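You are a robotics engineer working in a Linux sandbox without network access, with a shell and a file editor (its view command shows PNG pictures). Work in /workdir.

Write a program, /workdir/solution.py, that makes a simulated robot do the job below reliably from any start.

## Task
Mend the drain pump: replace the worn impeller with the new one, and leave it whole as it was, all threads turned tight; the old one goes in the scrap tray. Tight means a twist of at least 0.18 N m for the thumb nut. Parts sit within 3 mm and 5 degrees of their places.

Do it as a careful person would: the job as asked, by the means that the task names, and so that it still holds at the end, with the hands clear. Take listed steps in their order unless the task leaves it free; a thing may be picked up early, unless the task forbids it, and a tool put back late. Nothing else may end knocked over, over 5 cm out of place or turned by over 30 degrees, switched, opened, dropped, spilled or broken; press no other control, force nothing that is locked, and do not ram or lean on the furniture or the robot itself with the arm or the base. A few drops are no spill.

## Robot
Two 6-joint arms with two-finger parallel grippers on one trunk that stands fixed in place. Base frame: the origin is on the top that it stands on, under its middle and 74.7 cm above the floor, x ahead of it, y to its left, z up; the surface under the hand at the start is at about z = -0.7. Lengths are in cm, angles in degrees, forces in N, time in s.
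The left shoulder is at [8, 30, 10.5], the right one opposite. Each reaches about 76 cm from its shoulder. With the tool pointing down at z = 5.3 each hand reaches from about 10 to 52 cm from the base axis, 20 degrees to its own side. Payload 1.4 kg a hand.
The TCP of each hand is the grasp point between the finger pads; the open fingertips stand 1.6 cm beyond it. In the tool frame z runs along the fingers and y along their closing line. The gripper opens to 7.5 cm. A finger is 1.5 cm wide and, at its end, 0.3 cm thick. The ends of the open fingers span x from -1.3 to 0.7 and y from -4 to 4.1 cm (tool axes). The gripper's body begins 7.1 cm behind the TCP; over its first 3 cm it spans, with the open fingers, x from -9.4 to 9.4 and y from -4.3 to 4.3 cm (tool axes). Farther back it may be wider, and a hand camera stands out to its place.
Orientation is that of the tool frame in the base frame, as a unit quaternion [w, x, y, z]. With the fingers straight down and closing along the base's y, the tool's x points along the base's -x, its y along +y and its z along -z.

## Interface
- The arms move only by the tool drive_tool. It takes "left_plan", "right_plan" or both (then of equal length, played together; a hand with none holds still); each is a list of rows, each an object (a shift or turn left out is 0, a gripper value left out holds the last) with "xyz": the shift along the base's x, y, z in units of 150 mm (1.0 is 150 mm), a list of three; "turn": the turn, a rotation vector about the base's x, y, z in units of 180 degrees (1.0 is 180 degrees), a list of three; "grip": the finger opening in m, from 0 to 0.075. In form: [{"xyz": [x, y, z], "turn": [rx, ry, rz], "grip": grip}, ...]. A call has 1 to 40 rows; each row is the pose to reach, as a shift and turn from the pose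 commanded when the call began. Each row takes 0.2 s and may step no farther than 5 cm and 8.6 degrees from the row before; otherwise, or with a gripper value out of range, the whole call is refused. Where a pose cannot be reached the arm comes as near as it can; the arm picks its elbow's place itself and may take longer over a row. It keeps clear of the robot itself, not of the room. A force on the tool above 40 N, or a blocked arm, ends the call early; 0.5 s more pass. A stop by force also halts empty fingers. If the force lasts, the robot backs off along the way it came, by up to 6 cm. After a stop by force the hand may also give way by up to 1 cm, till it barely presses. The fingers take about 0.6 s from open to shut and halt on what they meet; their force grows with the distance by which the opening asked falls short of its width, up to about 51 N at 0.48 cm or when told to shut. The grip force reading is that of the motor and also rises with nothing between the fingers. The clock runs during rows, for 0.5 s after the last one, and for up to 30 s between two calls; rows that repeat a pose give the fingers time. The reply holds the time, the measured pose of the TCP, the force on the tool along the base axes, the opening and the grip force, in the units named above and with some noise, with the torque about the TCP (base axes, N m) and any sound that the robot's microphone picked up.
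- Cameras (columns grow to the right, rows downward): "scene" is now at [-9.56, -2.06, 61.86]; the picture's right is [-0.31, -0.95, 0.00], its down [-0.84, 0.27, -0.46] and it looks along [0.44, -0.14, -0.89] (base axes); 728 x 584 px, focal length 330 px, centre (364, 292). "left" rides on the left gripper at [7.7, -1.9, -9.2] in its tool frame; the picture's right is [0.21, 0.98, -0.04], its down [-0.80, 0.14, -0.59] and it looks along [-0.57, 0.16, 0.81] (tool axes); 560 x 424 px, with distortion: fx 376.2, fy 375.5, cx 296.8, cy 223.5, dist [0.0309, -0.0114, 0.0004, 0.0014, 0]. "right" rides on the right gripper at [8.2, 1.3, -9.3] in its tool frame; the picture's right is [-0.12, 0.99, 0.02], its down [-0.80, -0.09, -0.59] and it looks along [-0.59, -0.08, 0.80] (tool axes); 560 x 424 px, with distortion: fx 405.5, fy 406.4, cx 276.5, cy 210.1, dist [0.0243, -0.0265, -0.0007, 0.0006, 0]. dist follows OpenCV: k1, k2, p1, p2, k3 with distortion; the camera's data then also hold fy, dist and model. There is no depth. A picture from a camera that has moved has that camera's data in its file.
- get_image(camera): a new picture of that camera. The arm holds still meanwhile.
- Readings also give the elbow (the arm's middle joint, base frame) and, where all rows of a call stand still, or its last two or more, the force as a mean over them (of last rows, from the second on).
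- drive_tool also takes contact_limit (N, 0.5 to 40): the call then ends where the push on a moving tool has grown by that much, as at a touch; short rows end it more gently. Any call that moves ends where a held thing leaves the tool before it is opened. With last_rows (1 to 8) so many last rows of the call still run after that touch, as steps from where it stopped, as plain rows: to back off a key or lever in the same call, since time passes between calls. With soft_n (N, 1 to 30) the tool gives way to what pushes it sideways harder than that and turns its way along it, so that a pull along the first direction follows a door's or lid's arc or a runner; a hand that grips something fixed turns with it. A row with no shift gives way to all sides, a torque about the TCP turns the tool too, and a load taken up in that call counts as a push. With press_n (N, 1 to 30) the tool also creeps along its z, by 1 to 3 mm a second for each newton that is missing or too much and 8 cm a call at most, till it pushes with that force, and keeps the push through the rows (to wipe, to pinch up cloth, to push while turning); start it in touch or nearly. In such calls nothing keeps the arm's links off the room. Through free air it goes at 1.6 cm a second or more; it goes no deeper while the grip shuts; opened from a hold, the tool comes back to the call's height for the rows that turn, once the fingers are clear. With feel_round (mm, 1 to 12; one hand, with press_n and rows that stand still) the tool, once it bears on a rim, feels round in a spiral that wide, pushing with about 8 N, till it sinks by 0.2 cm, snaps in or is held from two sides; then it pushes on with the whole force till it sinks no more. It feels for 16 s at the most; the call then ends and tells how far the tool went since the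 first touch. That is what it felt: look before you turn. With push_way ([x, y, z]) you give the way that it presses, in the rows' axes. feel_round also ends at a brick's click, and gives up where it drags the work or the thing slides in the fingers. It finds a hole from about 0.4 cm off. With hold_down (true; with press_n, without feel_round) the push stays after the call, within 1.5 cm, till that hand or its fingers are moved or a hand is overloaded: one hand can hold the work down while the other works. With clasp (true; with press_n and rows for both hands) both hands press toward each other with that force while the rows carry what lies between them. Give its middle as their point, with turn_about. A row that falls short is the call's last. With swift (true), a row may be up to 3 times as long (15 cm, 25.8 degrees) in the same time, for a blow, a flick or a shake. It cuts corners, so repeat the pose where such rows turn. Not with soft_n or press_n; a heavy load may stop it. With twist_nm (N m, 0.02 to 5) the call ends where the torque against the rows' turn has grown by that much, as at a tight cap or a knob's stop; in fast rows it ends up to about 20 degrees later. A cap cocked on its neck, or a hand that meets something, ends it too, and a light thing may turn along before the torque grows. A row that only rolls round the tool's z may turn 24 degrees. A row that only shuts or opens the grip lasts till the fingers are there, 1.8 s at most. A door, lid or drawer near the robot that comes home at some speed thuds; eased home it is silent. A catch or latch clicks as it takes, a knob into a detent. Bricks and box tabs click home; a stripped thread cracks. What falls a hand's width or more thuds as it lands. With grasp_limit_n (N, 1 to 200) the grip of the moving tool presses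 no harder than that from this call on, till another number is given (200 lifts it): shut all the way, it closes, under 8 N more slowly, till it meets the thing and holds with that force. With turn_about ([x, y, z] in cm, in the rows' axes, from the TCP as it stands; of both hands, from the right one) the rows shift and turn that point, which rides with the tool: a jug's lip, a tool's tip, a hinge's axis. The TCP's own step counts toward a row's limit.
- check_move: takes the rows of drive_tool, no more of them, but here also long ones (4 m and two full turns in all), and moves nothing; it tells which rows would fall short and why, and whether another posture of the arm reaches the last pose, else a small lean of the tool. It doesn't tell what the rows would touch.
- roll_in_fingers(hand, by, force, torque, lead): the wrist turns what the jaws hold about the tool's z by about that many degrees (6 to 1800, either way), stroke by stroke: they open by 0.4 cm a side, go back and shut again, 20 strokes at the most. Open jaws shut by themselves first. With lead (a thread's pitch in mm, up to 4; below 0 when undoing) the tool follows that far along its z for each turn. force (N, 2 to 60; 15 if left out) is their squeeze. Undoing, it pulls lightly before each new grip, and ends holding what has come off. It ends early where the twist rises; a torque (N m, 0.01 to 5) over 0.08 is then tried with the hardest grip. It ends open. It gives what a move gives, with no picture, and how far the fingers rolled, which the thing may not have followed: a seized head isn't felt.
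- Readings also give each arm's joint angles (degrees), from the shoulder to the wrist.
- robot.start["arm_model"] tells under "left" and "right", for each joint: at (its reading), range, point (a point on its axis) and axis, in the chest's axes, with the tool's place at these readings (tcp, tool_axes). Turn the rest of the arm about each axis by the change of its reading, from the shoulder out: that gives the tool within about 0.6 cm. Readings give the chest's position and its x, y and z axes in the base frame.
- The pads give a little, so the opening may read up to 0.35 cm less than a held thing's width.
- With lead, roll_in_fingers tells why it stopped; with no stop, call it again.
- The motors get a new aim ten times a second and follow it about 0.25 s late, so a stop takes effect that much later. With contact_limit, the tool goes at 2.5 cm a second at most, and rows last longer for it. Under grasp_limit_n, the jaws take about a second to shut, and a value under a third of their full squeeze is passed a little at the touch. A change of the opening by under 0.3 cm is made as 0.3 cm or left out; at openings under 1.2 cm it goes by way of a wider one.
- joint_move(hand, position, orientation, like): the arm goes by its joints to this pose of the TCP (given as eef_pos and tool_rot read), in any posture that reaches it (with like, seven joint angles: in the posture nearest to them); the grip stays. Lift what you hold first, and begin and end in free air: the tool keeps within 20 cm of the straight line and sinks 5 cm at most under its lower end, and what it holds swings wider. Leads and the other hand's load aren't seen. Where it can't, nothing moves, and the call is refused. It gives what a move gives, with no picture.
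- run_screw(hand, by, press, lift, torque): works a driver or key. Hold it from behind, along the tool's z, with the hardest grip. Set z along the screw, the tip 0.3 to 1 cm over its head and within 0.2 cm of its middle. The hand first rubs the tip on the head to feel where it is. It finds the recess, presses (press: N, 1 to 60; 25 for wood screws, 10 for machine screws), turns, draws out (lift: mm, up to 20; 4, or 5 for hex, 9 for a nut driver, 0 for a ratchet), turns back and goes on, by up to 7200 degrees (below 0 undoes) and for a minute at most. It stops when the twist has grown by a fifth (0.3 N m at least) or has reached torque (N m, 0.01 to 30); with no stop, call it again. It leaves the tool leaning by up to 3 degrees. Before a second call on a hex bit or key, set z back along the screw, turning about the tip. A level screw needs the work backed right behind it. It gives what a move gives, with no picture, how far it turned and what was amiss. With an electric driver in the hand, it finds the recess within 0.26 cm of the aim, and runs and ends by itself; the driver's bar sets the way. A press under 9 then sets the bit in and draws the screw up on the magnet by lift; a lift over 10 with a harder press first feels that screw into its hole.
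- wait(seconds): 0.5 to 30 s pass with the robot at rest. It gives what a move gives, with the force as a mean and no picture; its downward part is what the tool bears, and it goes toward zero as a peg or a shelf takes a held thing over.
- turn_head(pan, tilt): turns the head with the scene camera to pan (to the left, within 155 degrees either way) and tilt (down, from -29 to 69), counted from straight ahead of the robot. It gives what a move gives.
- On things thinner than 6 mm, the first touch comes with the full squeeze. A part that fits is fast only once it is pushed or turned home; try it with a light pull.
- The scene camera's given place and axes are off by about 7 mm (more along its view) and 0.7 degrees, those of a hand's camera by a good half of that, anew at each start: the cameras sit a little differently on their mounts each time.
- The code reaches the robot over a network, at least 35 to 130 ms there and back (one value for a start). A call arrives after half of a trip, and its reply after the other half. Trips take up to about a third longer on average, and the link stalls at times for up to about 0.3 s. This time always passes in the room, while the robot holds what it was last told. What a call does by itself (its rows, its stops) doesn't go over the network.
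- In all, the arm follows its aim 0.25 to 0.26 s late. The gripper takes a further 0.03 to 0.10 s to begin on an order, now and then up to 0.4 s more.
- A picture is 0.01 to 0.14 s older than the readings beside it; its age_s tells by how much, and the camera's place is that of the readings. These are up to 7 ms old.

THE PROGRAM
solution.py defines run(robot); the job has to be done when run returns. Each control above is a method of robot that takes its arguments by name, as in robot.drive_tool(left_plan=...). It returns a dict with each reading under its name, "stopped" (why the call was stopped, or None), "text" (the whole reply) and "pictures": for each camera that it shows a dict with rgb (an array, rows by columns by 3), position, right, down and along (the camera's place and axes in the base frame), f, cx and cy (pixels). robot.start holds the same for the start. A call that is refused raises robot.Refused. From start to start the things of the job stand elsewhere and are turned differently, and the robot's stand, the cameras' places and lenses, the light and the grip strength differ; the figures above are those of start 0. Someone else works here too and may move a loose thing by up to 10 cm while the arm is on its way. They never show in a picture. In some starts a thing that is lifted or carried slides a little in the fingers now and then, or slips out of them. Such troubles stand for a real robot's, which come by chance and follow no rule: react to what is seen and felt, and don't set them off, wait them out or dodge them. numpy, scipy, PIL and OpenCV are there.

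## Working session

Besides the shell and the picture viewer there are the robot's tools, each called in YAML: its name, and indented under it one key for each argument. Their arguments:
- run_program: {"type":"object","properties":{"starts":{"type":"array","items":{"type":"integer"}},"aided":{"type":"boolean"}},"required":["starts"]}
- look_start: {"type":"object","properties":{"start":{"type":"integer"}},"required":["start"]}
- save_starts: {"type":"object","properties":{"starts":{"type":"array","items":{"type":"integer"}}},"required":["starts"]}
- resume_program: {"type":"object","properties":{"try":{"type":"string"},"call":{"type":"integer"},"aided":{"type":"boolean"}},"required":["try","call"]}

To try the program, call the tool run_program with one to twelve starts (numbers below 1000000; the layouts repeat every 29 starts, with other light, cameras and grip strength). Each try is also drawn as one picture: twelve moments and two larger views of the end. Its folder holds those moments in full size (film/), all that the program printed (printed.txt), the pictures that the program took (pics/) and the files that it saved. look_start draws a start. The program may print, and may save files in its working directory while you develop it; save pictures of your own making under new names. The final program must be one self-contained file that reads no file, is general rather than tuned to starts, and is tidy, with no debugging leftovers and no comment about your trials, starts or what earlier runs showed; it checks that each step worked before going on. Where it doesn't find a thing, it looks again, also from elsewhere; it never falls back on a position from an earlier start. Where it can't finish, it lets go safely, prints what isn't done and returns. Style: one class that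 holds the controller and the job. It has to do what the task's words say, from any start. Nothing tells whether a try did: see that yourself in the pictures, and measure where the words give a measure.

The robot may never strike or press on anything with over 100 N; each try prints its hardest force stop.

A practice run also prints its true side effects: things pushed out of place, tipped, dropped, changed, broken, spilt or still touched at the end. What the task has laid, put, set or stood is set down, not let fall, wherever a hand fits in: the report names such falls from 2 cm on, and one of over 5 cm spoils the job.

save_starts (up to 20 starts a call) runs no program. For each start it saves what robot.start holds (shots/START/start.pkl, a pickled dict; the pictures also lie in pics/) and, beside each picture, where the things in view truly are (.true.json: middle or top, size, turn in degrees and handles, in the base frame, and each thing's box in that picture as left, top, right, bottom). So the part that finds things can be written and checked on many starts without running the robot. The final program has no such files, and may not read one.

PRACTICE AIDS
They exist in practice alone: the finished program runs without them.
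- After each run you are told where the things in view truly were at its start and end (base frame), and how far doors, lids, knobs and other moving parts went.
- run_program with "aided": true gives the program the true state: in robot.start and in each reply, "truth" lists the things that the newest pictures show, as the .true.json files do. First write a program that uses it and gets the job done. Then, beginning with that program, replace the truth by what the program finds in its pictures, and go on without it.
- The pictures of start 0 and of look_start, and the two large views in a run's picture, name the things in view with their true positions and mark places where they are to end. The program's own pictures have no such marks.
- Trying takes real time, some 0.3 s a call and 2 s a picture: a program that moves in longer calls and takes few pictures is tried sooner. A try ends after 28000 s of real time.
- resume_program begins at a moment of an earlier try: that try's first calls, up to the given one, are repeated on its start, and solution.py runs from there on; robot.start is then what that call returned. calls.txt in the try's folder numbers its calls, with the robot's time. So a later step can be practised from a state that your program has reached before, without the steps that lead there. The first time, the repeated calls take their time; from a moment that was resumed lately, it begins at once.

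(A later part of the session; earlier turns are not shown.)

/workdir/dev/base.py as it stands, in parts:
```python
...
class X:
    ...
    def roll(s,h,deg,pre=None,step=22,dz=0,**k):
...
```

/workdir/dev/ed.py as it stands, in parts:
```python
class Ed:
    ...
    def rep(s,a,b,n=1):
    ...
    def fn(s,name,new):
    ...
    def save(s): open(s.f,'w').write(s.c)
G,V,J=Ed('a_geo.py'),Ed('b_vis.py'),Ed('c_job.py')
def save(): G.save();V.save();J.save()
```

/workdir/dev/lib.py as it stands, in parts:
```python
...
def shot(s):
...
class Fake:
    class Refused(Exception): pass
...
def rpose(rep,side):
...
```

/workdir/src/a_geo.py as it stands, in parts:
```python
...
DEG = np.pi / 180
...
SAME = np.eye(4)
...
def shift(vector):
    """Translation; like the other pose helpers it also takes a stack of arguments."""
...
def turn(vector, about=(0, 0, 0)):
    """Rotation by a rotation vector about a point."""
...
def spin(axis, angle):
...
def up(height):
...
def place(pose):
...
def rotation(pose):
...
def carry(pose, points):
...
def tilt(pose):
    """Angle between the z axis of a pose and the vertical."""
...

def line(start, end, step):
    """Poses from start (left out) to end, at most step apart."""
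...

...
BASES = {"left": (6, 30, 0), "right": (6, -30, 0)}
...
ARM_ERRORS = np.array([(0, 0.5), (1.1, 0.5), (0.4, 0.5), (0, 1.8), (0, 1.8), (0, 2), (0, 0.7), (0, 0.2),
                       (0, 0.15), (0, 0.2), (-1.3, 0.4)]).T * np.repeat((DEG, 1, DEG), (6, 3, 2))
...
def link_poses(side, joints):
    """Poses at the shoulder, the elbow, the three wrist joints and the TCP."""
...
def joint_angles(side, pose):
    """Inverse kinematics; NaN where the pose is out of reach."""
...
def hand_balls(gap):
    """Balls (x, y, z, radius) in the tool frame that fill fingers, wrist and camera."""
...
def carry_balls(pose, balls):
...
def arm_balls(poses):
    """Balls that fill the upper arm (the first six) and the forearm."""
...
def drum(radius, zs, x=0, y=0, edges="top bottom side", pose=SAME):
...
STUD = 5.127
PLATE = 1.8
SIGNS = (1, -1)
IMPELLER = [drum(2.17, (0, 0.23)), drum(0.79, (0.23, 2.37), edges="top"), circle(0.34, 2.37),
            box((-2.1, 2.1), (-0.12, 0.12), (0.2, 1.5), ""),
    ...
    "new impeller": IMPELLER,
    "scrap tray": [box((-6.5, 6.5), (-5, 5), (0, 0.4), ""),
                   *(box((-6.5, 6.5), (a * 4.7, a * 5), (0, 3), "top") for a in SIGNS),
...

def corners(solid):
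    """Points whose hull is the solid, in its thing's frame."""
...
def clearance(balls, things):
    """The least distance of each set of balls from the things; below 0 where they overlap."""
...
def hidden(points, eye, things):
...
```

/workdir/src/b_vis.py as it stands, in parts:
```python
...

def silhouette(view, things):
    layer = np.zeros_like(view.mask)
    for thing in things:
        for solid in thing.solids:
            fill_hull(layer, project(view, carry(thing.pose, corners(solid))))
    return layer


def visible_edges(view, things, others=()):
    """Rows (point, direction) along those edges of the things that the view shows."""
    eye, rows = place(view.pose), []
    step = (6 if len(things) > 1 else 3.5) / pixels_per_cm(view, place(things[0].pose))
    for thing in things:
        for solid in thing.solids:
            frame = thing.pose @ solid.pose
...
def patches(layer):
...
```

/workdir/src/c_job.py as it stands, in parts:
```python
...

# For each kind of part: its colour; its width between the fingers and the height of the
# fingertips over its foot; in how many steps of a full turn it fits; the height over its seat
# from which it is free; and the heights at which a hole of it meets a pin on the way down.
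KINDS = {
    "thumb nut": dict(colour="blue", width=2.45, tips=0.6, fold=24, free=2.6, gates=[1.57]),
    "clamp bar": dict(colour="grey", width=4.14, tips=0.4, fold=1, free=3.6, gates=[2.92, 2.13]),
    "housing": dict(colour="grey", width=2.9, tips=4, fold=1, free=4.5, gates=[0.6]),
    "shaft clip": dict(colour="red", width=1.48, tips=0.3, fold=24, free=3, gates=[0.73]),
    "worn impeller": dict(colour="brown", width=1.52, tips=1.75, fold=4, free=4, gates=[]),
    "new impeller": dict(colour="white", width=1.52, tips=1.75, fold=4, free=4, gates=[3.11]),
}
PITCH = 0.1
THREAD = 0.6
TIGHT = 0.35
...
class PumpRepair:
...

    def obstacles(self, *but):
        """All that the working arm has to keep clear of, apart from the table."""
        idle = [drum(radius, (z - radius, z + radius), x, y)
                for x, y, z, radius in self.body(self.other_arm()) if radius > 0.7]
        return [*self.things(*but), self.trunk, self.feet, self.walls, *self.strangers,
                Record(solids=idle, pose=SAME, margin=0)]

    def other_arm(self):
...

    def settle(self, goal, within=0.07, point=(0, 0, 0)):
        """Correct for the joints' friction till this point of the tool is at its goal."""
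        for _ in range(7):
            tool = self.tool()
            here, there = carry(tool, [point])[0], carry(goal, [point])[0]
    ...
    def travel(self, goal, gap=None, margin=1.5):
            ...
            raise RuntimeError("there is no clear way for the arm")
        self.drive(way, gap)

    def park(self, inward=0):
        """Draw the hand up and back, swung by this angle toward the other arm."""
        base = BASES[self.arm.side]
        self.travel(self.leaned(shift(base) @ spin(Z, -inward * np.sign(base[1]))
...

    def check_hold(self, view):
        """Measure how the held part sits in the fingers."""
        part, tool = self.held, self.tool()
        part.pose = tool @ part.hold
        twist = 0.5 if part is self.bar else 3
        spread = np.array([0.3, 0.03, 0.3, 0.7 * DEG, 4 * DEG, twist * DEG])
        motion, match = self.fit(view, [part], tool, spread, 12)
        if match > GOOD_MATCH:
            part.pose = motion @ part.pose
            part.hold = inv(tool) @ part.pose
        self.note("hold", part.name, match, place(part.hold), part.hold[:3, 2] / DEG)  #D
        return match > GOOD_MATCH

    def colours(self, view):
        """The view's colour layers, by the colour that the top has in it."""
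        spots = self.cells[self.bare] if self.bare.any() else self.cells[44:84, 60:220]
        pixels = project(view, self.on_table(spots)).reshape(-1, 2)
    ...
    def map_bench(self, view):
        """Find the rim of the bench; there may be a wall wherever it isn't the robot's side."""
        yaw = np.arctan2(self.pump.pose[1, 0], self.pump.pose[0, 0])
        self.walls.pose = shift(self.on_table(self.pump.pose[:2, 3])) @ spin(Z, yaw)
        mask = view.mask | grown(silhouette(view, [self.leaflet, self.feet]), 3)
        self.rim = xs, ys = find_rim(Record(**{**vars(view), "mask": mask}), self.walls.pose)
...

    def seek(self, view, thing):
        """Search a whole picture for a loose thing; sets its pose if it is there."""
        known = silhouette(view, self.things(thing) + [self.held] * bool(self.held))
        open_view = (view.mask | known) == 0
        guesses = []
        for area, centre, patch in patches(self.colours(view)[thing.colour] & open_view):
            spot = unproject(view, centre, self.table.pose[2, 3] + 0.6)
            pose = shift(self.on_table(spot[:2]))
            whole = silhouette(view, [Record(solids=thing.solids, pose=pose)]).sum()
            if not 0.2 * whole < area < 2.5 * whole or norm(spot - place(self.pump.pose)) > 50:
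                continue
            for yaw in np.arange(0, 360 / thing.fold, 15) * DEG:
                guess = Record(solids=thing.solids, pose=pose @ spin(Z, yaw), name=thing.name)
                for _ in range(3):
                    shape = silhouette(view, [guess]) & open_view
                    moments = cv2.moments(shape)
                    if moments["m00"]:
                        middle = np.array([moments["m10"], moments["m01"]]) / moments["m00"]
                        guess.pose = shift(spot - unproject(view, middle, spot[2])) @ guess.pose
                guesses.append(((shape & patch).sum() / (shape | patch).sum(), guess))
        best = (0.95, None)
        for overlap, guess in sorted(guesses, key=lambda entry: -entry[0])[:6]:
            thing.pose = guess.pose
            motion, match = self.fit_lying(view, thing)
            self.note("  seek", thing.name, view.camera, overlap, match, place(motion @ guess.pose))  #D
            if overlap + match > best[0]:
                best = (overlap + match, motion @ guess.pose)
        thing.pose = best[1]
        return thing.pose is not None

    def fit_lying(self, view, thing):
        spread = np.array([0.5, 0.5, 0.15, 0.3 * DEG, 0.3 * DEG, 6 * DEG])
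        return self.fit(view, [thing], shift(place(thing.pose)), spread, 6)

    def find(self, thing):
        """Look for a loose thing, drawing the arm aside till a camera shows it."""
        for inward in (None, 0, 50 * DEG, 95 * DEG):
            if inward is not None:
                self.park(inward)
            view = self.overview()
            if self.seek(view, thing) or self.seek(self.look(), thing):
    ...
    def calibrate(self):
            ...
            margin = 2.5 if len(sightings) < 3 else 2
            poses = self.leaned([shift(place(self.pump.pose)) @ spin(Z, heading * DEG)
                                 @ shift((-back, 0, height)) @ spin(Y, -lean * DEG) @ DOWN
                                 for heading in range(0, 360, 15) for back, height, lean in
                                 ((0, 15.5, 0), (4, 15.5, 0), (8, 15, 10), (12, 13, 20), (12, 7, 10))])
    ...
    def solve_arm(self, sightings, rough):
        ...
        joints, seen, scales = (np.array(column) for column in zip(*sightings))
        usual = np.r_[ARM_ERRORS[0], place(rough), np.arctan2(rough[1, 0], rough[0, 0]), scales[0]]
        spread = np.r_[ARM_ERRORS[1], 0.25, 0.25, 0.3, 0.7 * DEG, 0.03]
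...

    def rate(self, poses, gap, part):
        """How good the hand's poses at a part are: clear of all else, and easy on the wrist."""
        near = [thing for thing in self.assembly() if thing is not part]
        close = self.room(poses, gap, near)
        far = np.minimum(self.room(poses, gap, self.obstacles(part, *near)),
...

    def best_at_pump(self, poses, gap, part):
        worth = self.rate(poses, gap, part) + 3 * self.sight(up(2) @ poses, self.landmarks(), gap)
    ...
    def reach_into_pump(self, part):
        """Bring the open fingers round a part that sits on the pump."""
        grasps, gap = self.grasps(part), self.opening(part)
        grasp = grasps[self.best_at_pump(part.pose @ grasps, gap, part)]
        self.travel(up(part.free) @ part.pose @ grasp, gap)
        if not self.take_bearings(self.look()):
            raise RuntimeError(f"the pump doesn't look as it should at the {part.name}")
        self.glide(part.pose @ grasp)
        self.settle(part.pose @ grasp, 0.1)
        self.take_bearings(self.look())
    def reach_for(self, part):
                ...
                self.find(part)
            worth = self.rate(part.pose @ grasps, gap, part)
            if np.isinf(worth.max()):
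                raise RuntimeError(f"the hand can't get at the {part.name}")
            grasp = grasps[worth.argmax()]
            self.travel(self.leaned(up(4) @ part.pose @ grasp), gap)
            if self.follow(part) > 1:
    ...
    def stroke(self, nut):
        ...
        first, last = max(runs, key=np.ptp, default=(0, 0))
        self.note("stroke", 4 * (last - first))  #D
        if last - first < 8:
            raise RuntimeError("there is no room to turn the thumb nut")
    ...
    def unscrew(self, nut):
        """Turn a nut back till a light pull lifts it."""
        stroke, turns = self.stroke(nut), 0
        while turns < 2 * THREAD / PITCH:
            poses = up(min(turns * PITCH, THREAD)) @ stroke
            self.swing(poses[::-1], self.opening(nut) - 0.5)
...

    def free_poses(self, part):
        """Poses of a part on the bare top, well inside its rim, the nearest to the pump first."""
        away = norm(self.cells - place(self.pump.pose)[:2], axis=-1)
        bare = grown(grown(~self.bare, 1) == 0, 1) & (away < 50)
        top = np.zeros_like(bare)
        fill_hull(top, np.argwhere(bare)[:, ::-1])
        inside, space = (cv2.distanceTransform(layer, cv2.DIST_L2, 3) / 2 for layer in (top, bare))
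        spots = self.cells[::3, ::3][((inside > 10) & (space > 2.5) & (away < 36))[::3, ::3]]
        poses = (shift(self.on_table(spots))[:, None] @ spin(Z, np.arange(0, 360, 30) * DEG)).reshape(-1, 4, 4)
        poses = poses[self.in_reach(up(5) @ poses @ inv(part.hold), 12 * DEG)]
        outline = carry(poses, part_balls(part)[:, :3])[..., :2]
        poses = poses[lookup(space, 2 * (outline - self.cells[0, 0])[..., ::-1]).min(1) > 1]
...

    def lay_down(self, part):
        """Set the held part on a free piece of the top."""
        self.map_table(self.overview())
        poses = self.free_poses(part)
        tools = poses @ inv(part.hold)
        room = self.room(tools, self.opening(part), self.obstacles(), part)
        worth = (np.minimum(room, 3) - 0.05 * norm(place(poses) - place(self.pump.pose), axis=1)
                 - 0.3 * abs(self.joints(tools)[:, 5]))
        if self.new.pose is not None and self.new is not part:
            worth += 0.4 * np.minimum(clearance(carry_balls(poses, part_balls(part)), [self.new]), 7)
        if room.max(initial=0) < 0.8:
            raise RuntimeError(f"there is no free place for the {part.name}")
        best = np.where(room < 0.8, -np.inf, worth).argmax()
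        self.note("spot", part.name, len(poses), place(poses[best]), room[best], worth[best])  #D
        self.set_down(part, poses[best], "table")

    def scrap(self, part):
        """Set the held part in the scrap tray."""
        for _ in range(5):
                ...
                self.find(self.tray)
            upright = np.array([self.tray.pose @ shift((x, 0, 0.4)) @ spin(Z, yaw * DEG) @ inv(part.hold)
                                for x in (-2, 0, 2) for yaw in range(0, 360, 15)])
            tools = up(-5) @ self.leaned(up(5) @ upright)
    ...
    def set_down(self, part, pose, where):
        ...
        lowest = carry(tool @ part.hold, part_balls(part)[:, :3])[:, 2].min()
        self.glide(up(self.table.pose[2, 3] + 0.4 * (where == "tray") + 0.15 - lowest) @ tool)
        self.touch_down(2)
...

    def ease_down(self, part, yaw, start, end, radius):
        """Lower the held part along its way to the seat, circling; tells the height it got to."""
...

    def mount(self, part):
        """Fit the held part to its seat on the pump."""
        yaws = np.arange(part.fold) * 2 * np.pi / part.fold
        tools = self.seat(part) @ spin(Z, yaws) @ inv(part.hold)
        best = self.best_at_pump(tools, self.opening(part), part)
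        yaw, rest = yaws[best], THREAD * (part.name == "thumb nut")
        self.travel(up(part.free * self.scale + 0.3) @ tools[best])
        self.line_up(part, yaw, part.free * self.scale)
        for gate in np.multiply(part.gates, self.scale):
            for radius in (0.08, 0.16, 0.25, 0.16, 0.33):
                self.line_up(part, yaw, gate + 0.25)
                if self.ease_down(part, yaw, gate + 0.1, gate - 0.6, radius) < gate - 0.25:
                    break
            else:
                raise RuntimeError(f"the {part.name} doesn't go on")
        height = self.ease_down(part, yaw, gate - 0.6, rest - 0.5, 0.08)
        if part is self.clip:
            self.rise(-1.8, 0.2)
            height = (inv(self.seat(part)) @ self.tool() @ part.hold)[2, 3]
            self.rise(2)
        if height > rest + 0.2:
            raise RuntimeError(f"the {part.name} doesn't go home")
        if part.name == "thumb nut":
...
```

```bash
cd /workdir && rm -f .gitignore && cat > tmp/e.py <<'E'
exec(open('/workdir/dev/ed.py').read())
V.fn('silhouette','''
def silhouette(view, things):
    layer = np.zeros_like(view.mask)
    for thing in things:
        for solid in thing.solids:
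            points = carry(thing.pose, corners(solid))
            depth = carry(inv(view.pose), points)[:, 2:] - 1
            ahead = depth[:, 0] > 0
            share = depth[ahead, None] / (depth[ahead, None] - depth[~ahead])
            cut = points[ahead, None] + share * (points[~ahead] - points[ahead, None])
            if ahead.any():
                fill_hull(layer, project(view, np.vstack([points[ahead], *cut])))
    return layer
''')
J.rep('''        self.drive(way, gap)
''','''        self.drive(way, gap)
        command, reading = self.arm.command, self.read_pose(self.arm)
        self.arm.command = (shift(0.3 * (place(reading) - place(command)))
                            @ turn(0.3 * rotation(reading @ inv(command)), place(command)) @ command)
''')
J.cut('# For each kind of part','PITCH =','''# For each kind of part: its colour; its width between the fingers and the height of the
# fingertips over its foot; in how many steps of a full turn it fits; and the heights over its
# seat at which it first meets the pump and from which it is free of it.
KINDS = {
    "thumb nut": dict(colour="blue", width=2.45, tips=0.6, fold=24, entry=1.57, free=2.6),
    "clamp bar": dict(colour="grey", width=4.14, tips=0.4, fold=1, entry=2.92, free=3.8),
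    "housing": dict(colour="grey", width=2.9, tips=4, fold=1, entry=1.2, free=4.5),
    "shaft clip": dict(colour="red", width=1.48, tips=0.3, fold=24, entry=0.73, free=3.5),
    "worn impeller": dict(colour="brown", width=1.52, tips=1.75, fold=4, entry=3.11, free=4),
    "new impeller": dict(colour="white", width=1.52, tips=1.75, fold=4, entry=3.11, free=4),
}
''')
J.fn('check_hold','''
    def check_hold(self, view):
        """Measure how the held part sits in the fingers; it may have slid in them."""
        part, tool = self.held, self.tool()
        part.pose = tool @ part.hold
        sight_line = tool @ spin(Y, -35 * DEG)
        twist = (0.5 if part is self.bar else 3) * DEG
        firm = self.fit(view, [part], sight_line, np.array([0.2, 0.03, 0.02, 0.01, 0.02, twist]), 2)
        slid = self.fit(view, [part], sight_line, np.array([0.4, 0.03, 0.4, 0.02, 0.1, twist]), 15)
        motion, match = slid if slid[1] > firm[1] + 0.08 else firm
        if match > GOOD_MATCH:
            part.pose = motion @ part.pose
            part.hold = inv(tool) @ part.pose
        self.note("hold", part.name, firm[1], slid[1], place(part.hold), part.hold[:2, 2] / DEG, _cmp(part.name, part.pose, part.solids))  #D
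        return match > GOOD_MATCH
''')
J.fn('obstacles','''
    def obstacles(self, *but):
        """All that the working arm has to keep clear of, apart from the table."""
        idle = self.body(self.arms[self.arm is self.arms[0]])
        return [*self.things(*but), self.trunk, self.feet, self.walls, *self.strangers,
                lumps(idle[idle[:, 3] > 0.7])]
''')
J.fn('other_arm','')
G.rep('''def corners(solid):''','''def lumps(balls):
    """A thing made of a drum round each ball."""
    return Record(solids=[drum(radius, (z - radius, z + radius), x, y) for x, y, z, radius in balls],
                  pose=SAME, margin=0)


def corners(solid):''')
G.rep('''def line(start''','''def heading(pose):
    return np.arctan2(pose[..., 1, 0], pose[..., 0, 0])


def line(start''')
J.rep('spin(Z, heading * DEG)','spin(Z, yaw * DEG)'); J.rep('for heading in range','for yaw in range')
J.rep('np.arctan2(rough[1, 0], rough[0, 0])','heading(rough)')
J.rep('''        yaw = np.arctan2(self.pump.pose[1, 0], self.pump.pose[0, 0])
        self.walls.pose = shift(self.on_table(self.pump.pose[:2, 3])) @ spin(Z, yaw)
''','''        self.walls.pose = shift(self.on_table(self.pump.pose[:2, 3])) @ spin(Z, heading(self.pump.pose))
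''')
J.fn('seek','''
    def seek(self, view, thing):
        """Search a whole picture for a loose thing; sets its pose if it is there."""
        known = silhouette(view, self.things(thing, self.tray) + [self.held] * bool(self.held))
        robot = [self.trunk, self.feet, *(lumps(self.body(arm)[:12]) for arm in self.arms)]
        open_view = (view.mask | known | silhouette(view, robot)) == 0
        guesses = []
        for area, centre, patch in patches(self.colours(view)[thing.colour] & open_view):
            spot = unproject(view, centre, self.table.pose[2, 3] + 0.6)
            pose = shift(self.on_table(spot[:2]))
            whole = silhouette(view, [Record(solids=thing.solids, pose=pose)]).sum()
            if not 0.3 * whole < area < 2.5 * whole or self.inside_rim([spot]) < 1:
                continue
            for yaw in np.arange(0, 360 / thing.fold, 15) * DEG:
                guess = Record(solids=thing.solids, pose=pose @ spin(Z, yaw))
                for _ in range(3):
                    shape = silhouette(view, [guess])
                    moments = cv2.moments(shape & open_view)
                    if moments["m00"]:
                        middle = np.array([moments["m10"], moments["m01"]]) / moments["m00"]
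                        guess.pose = shift(spot - unproject(view, middle, spot[2])) @ guess.pose
                guesses.append(((shape & patch).sum() / (shape | patch).sum(), guess.pose))
        best = (1.1, None)
        for overlap, thing.pose in sorted(guesses, key=lambda entry: -entry[0])[:8]:
            pose, match = self.fit_lying(view, thing)
            self.note("  seek", thing.name, view.camera, overlap, match, place(pose))  #D
            if overlap + match > best[0] and min(overlap, match) > 0.45:
                best = (overlap + match, pose)
        thing.pose = best[1]
        return thing.pose is not None
''')
J.fn('fit_lying','''
    def fit_lying(self, view, thing):
        """The pose in which the view shows a thing that lies flat near its known place."""
        foot = shift(self.on_table(thing.pose[:2, 3])) @ up(TRAY_FLOOR * (thing.where == "tray"))
        thing.pose = foot @ spin(Z, heading(thing.pose))
        doubt = 1 if self.arm is self.main or view.camera == "scene" else 7
        spread = np.array([0.5, 0.5, 0.1 * doubt, 0.3 * DEG * doubt, 0.3 * DEG * doubt, 6 * DEG])
        motion, match = self.fit(view, [thing], foot, spread, 6)
        return motion @ thing.pose, match
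''')
G.rep('PLATE = 1.8\n','PLATE = 1.8\nTRAY_FLOOR = 0.4\n'); G.rep('(-5, 5), (0, 0.4), "")','(-5, 5), (0, TRAY_FLOOR), "")')
J.rep('shift((x, 0, 0.4))','shift((x, 0, TRAY_FLOOR))'); J.rep('0.4 * (where','TRAY_FLOOR * (where')
J.rep('''        motion, match = self.fit_lying(view, thing)
        thing.pose = motion @ thing.pose
''','''        thing.pose, match = self.fit_lying(view, thing)
        self.note("follow", thing.name, match, place(thing.pose) - before, _cmp(thing.name, thing.pose, thing.solids))  #D
''')
J.fn('best_at_pump','''
    def rate_at_pump(self, poses, part):
        """Like rate, but the camera should also see the pump, and a nut needs room to turn."""
        worth = self.rate(poses, part) + 3 * self.sight(up(2) @ poses, self.landmarks(), part.width)
        if part.name == "thumb nut":
            worth -= 20 * norm(poses[:, None, :3, 0] - self.stroke(part)[:, :3, 0], axis=2).min(1)
        return worth

    def choose(self, options, worth, part):
        if np.isinf(worth.max()):
            raise RuntimeError(f"there is no room for the hand at the {part.name}")
        return options[worth.argmax()]
''')
J.rep('def rate(self, poses, gap, part):','def rate(self, poses, part):')
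J.rep('''        near = [thing for thing in self.assembly() if thing is not part]
''','''        gap, near = self.opening(part), [thing for thing in self.assembly() if thing is not part]
''')
J.rep('''        grasps, gap = self.grasps(part), self.opening(part)
        grasp = grasps[self.best_at_pump(part.pose @ grasps, gap, part)]
        self.travel(up(part.free) @ part.pose @ grasp, gap)
''','''        grasps = self.grasps(part)
        grasp = self.choose(grasps, self.rate_at_pump(part.pose @ grasps, part), part)
        self.travel(up(part.free) @ part.pose @ grasp, self.opening(part))
''')
J.rep('''            worth = self.rate(part.pose @ grasps, gap, part)
            if np.isinf(worth.max()):
                raise RuntimeError(f"the hand can't get at the {part.name}")
            grasp = grasps[worth.argmax()]
''','''            grasp = self.choose(grasps, self.rate(part.pose @ grasps, part) + later, part)
''')
J.rep('''        grasps, gap = self.grasps(part), self.opening(part)
        for _ in range(6):''','''        grasps, gap = self.grasps(part), self.opening(part)
        later = self.rate_at_pump(self.seat(part) @ grasps, part) if part.fold == 1 else 0
        for _ in range(6):''')
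J.rep('        self.note("stroke", 4 * (last - first))  #D\n','')
J.rep('''        stroke, turns = self.stroke(nut), 0
        while''','''        stroke, turns = self.stroke(nut), 0
        self.note("stroke", 4 * len(stroke))  #D
        while''')
J.rep('THREAD = 0.6','THREAD = 0.65')
J.fn('free_poses','''
    def free_poses(self, part):
        """Poses of the held part on the bare top that the arm can give it."""
        space = cv2.distanceTransform(self.bare.astype(np.uint8), cv2.DIST_L2, 3) / 2
        spots = self.on_table(self.cells[::3, ::3][space[::3, ::3] > 2])
        spots = spots[self.inside_rim(spots) > 10]
        poses = (shift(spots)[:, None] @ spin(Z, np.arange(0, 360, 20) * DEG)).reshape(-1, 4, 4)
        poses = poses[self.in_reach(up(5) @ poses @ inv(part.hold), 12 * DEG)]
        outline = carry(poses, part_balls(part)[:, :3])[..., :2]
        return poses[lookup(space, 2 * (outline - self.cells[0, 0])[..., ::-1]).min(1) > 0.7]
''')
J.fn('lay_down','''
    def lay_down(self, part):
        """Set the held part on a free piece of the top, in easy reach of the main arm."""
        self.map_table(self.overview())
        poses = self.random.permutation(self.free_poses(part))[:1500]
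        tools = poses @ inv(part.hold)
        room = self.room(tools, self.opening(part), self.obstacles(), part)
        reach = norm(place(poses) - BASES[self.main.side], axis=1)
        worth = (np.minimum(room, 2.5) - 0.04 * norm(place(poses) - place(self.pump.pose), axis=1)
                 - 0.3 * abs(self.joints(tools)[:, 5]) - 0.15 * np.maximum(abs(reach - 28) - 7, 0))
        if self.new.pose is not None and self.new is not part:
            worth += 0.3 * np.minimum(clearance(carry_balls(poses, part_balls(part)), [self.new]), 6)
        if not (room > 0.8).any():
            raise RuntimeError(f"there is no free place for the {part.name}")
        best = np.where(room > 0.8, worth, -np.inf).argmax()
        self.note("spot", part.name, len(poses), place(poses[best])[:2], room[best], reach[best])  #D
        self.set_down(part, poses[best], "table")
''')
J.fn('line_up','''
    def line_up(self, part, goal, within):
        """Hold a part over its seat, by what the hand camera shows of both."""
        for _ in range(3):
            self.glide(goal @ inv(part.hold))
            self.settle(goal @ inv(part.hold), within, place(part.hold))
            view = self.look()
            if not (self.check_hold(view) and self.take_bearings(view)):
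                raise RuntimeError(f"the {part.name} can't be made out over the pump")
            error = inv(goal) @ self.tool() @ part.hold
            self.note("line up", part.name, place(error), rotation(error) / DEG)  #D
            if norm(place(error)[:2]) < 1.3 * within and tilt(error) < 2.5 * DEG:
                return
''')
J.fn('ease_down','''
    def ease_down(self, part, seat, start, end, radius):
        """Lower the held part over its seat, circling; tells the height that it got to."""
        rows = np.arange(1, 300 * radius ** 2 + 4)
        share = rows / len(rows)
        size = radius * np.minimum(np.minimum(0.3 + share, 1), (len(rows) - rows) / 2)
        offsets = np.c_[size * np.cos(rows), size * np.sin(rows), start + (end - start) * share ** 0.7]
        twist = size / STUD * np.sin(rows / 2.3) * (part is self.bar)
        self.drive(seat @ shift(offsets) @ spin(Z, twist) @ inv(part.hold))
        error = inv(seat) @ self.tool() @ part.hold
        self.note("ease", part.name, end, radius, place(error), self.read("ft_force"))  #D
        return error[2, 3]

    def slide_on(self, part, seat, rest):
        """Slide the held part down till it rests; where it catches, line it up anew."""
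        height, radii = part.entry * self.scale, [0.12, 0.2, 0.28, 0.2, 0.35, 0.28, 0.35]
        while radii:
            self.line_up(part, seat @ up(height + 0.3), 0.1)
            aim, radius = height + 0.15, radii.pop(0)
            while True:
                start, aim = aim, max(aim - 0.8, rest - 0.5)
                height, radius = self.ease_down(part, seat, start, aim, radius), 0.12
                if aim <= rest - 0.5 and height < rest + 0.2:
                    return
                if height > max(aim + 0.35, rest + 0.2):
                    break
        raise RuntimeError(f"the {part.name} doesn't go on")
''')
J.fn('mount','''
    def mount(self, part):
        """Fit the held part to its seat on the pump."""
        seats = self.seat(part) @ spin(Z, np.arange(part.fold) * 2 * np.pi / part.fold)
        seat = self.choose(seats, self.rate_at_pump(seats @ inv(part.hold), part), part)
        above = seat @ up(part.free * self.scale + 0.3)
        self.travel(above @ inv(part.hold))
        self.line_up(part, above, 0.4)
        self.slide_on(part, seat, {"thumb nut": THREAD, "shaft clip": 0.17}.get(part.name, 0))
        if part is self.clip:
            self.rise(-1.8, 0.2)
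            self.note("pressed", place(inv(seat) @ self.tool() @ part.hold), self.read("ft_force"))  #D
            self.rise(2)
        if part.name == "thumb nut":
            self.screw_tight(part)
            self.held = part
        self.let_go("pump")
        part.pose = self.seat(part)
        view = self.look()
        self.take_bearings(view)
        self.fit(view, [part], part.pose, np.array([0.02, 0.02, 0.3, 0.01, 0.01, 0.05]), 3)
''')
J.rep('def settle(self, goal, within=0.07,','def settle(self, goal, within=0.12,')
J.rep('self.settle(part.pose @ grasp, 0.1)','self.settle(part.pose @ grasp)',2)
J.rep('for _ in range(7):\n            tool','for _ in range(4):\n            tool')
save()
E
python tmp/e.py
cat > dev/plan.py <<'E'
# offline planning test: perfect arm, truth in place of vision
exec(open('/workdir/dev/lib.py').read())
import traceback
_cmp=lambda *a:''
ARM_ERRORS[0]=0
class Sim(Fake):
    def __init__(s,d): s.start=d; s.r={k:v for k,v in d.items() if k!='pictures'}; s.least={}; s.rows=0; s.turn=0
    def drive_tool(s,**k):
        side='left' if 'left_plan' in k else 'right'; p0=rpose(s.r,side); P=[p0]; j=s.job
        for row in k[side+'_plan']:
            P.append(shift(np.array(row['xyz'])*15)@turn(np.array(row['turn'])*np.pi,place(p0))@p0)
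            f=3 if k.get('swift') else 1
            if norm(place(P[-1])-place(P[-2]))>5*f or norm(rotation(P[-1]@inv(P[-2])))>8.6*DEG*f: raise s.Refused('row step')
            if 'grip' in row: s.r[side+'_finger_gap']=row['grip']*100 or s.width
        s.rows+=len(P)+1.5
        for t in [j.leaflet,j.trunk,j.walls,j.obstacles()[-1]]:
            n=getattr(t,'name','idle')[:4]; s.least[n]=round(float(min(s.least.get(n,9),clearance(np.concatenate([carry_balls(np.array(P),hand_balls(s.r[side+'_finger_gap'])),arm_balls(link_poses(side,joint_angles(side,np.array(P))))[:,6:]],1),[t]).min()+t.margin)),1)
        s.r[side+'_eef_pos']=place(P[-1]).copy(); s.r[side+'_tool_rot']=np.roll(Rotation.from_matrix(P[-1][:3,:3]).as_quat(),1)
        s.turn=s.turn+1 if 'twist_nm' in k else s.turn
        return dict(s.r,text='heard: snap',stopped='the torque grew' if 'twist_nm' in k and not k.get('swift') else None)
class Job(PumpRepair):
    def note(s,*a):
        if a[0]=='travel' and (a[2]<0 or a[1]>40) : s.out.append('T%d/%.1f'%a[1:3])
        if a[0]=='stroke': s.out.append('S%d'%a[1])
        if a[0]=='spot': s.out.append('%s(%.1f r%d)'%(a[1].split()[-1][:3],a[4],a[5]))
        if a[0].startswith('==='): s.step=a[1:]
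    def tp(s,n):
        t=s.T[n]; return shift((*t['centre'][:2],s.z))@spin(Z,t['yaw']*DEG)
    def fit_fingers(s,view): s.arm.view=view
    def overview(s):
        if not hasattr(s,'ov'): s.ov=PumpRepair.overview(s)
        return s.ov
    def look(s):
        if s.held: s.held.pose=s.tool()@s.held.hold
        return Record(pose=s.tool()@s.arm.mount,camera=s.arm.side)
    def fit(s,*a,**k): return SAME,.8
    def find_pump(s,v):
        s.z=s.T['new impeller']['foot_top_z'][0]; s.set_scale(s.T['clamp bar']['size'][0]/13); s.set_pump(up(PLATE)@s.tp('clamp bar')); return True
    def seek(s,v,t):
        t.pose=s.tp(t.name)
        if s.moved and t is (s.new if s.moved>0 else s.tray):
            rng=np.random.default_rng(abs(s.moved)*100+s.no)
            for i in range(99):
                p=shift(10*carry(spin(Z,rng.uniform(0,7)),[X])[0])@t.pose
                if clearance(carry_balls(p[None],part_balls(t)),s.obstacles(t))[0]>1.5 and s.inside_rim([place(p)])>5: t.pose=p; s.out.append(str(place(p)[:2].round())); break
        return True
    def map_table(s,v):
        s.strangers=[Record(solids=[drum(r,(0,6))],pose=s.tp(n),margin=0) for n,r in (('trim sleeve',3.5),('dust filter',4.5)) if n in s.T]
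        p=s.on_table(s.cells).reshape(-1,3)
        s.bare=~hidden(p,place(v.pose),[s.leaflet,s.pump,s.tray,s.new,s.trunk,s.feet,*s.strangers]).reshape(s.bare.shape)
    def close_on(s,p,*a): s.robot.width=p.width*s.scale; PumpRepair.close_on(s,p,*a)
    def touch_down(s,*a): pass
    def tighten(s,*a): return True
if __name__=='__main__':
    moved=int(sys.argv[1])
    for n in map(int,sys.argv[2:]) if sys.argv[2:] else range(29):
        d,T=shot(n); r=Sim(d); j=r.job=Job(r); j.T,j.out,j.step,j.moved,j.no=T,[],'',moved,n; t0=time.time()
        try: j.run()
        except RuntimeError as e: j.out.append(f'FAIL {j.step} {e} @{[f.name for f in traceback.extract_tb(e.__traceback__)][2:]}')
        print(n,j.main.side[0],'%ds'%(r.rows*.2),'cpu%d'%(time.time()-t0),' '.join(f'{k}{v}' for k,v in r.least.items() if v<2),'|',*j.out,flush=True)
E
(OMP_NUM_THREADS=1 python dev/plan.py 0 $(seq 0 14) > tmp/p1 2>&1 & OMP_NUM_THREADS=1 python dev/plan.py 0 $(seq 15 28) > tmp/p2 2>&1; wait; cat tmp/p1 tmp/p2)
```

```text
Traceback (most recent call last):
  File "/workdir/dev/plan.py", line 58, in <module>
    try: j.run()
         ~~~~~^^
  File "<string>", line 1374, in run
  File "<string>", line 1014, in survey
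  File "<string>", line 1046, in calibrate
  File "<string>", line 1031, in sight
  File "<string>", line 342, in project
AttributeError: 'types.SimpleNamespace' object has no attribute 'lens'
Traceback (most recent call last):
  File "/workdir/dev/plan.py", line 58, in <module>
    try: j.run()
         ~~~~~^^
  File "<string>", line 1374, in run
  File "<string>", line 1014, in survey
  File "<string>", line 1046, in calibrate
  File "<string>", line 1031, in sight
  File "<string>", line 342, in project
AttributeError: 'types.SimpleNamespace' object has no attribute 'lens'
```

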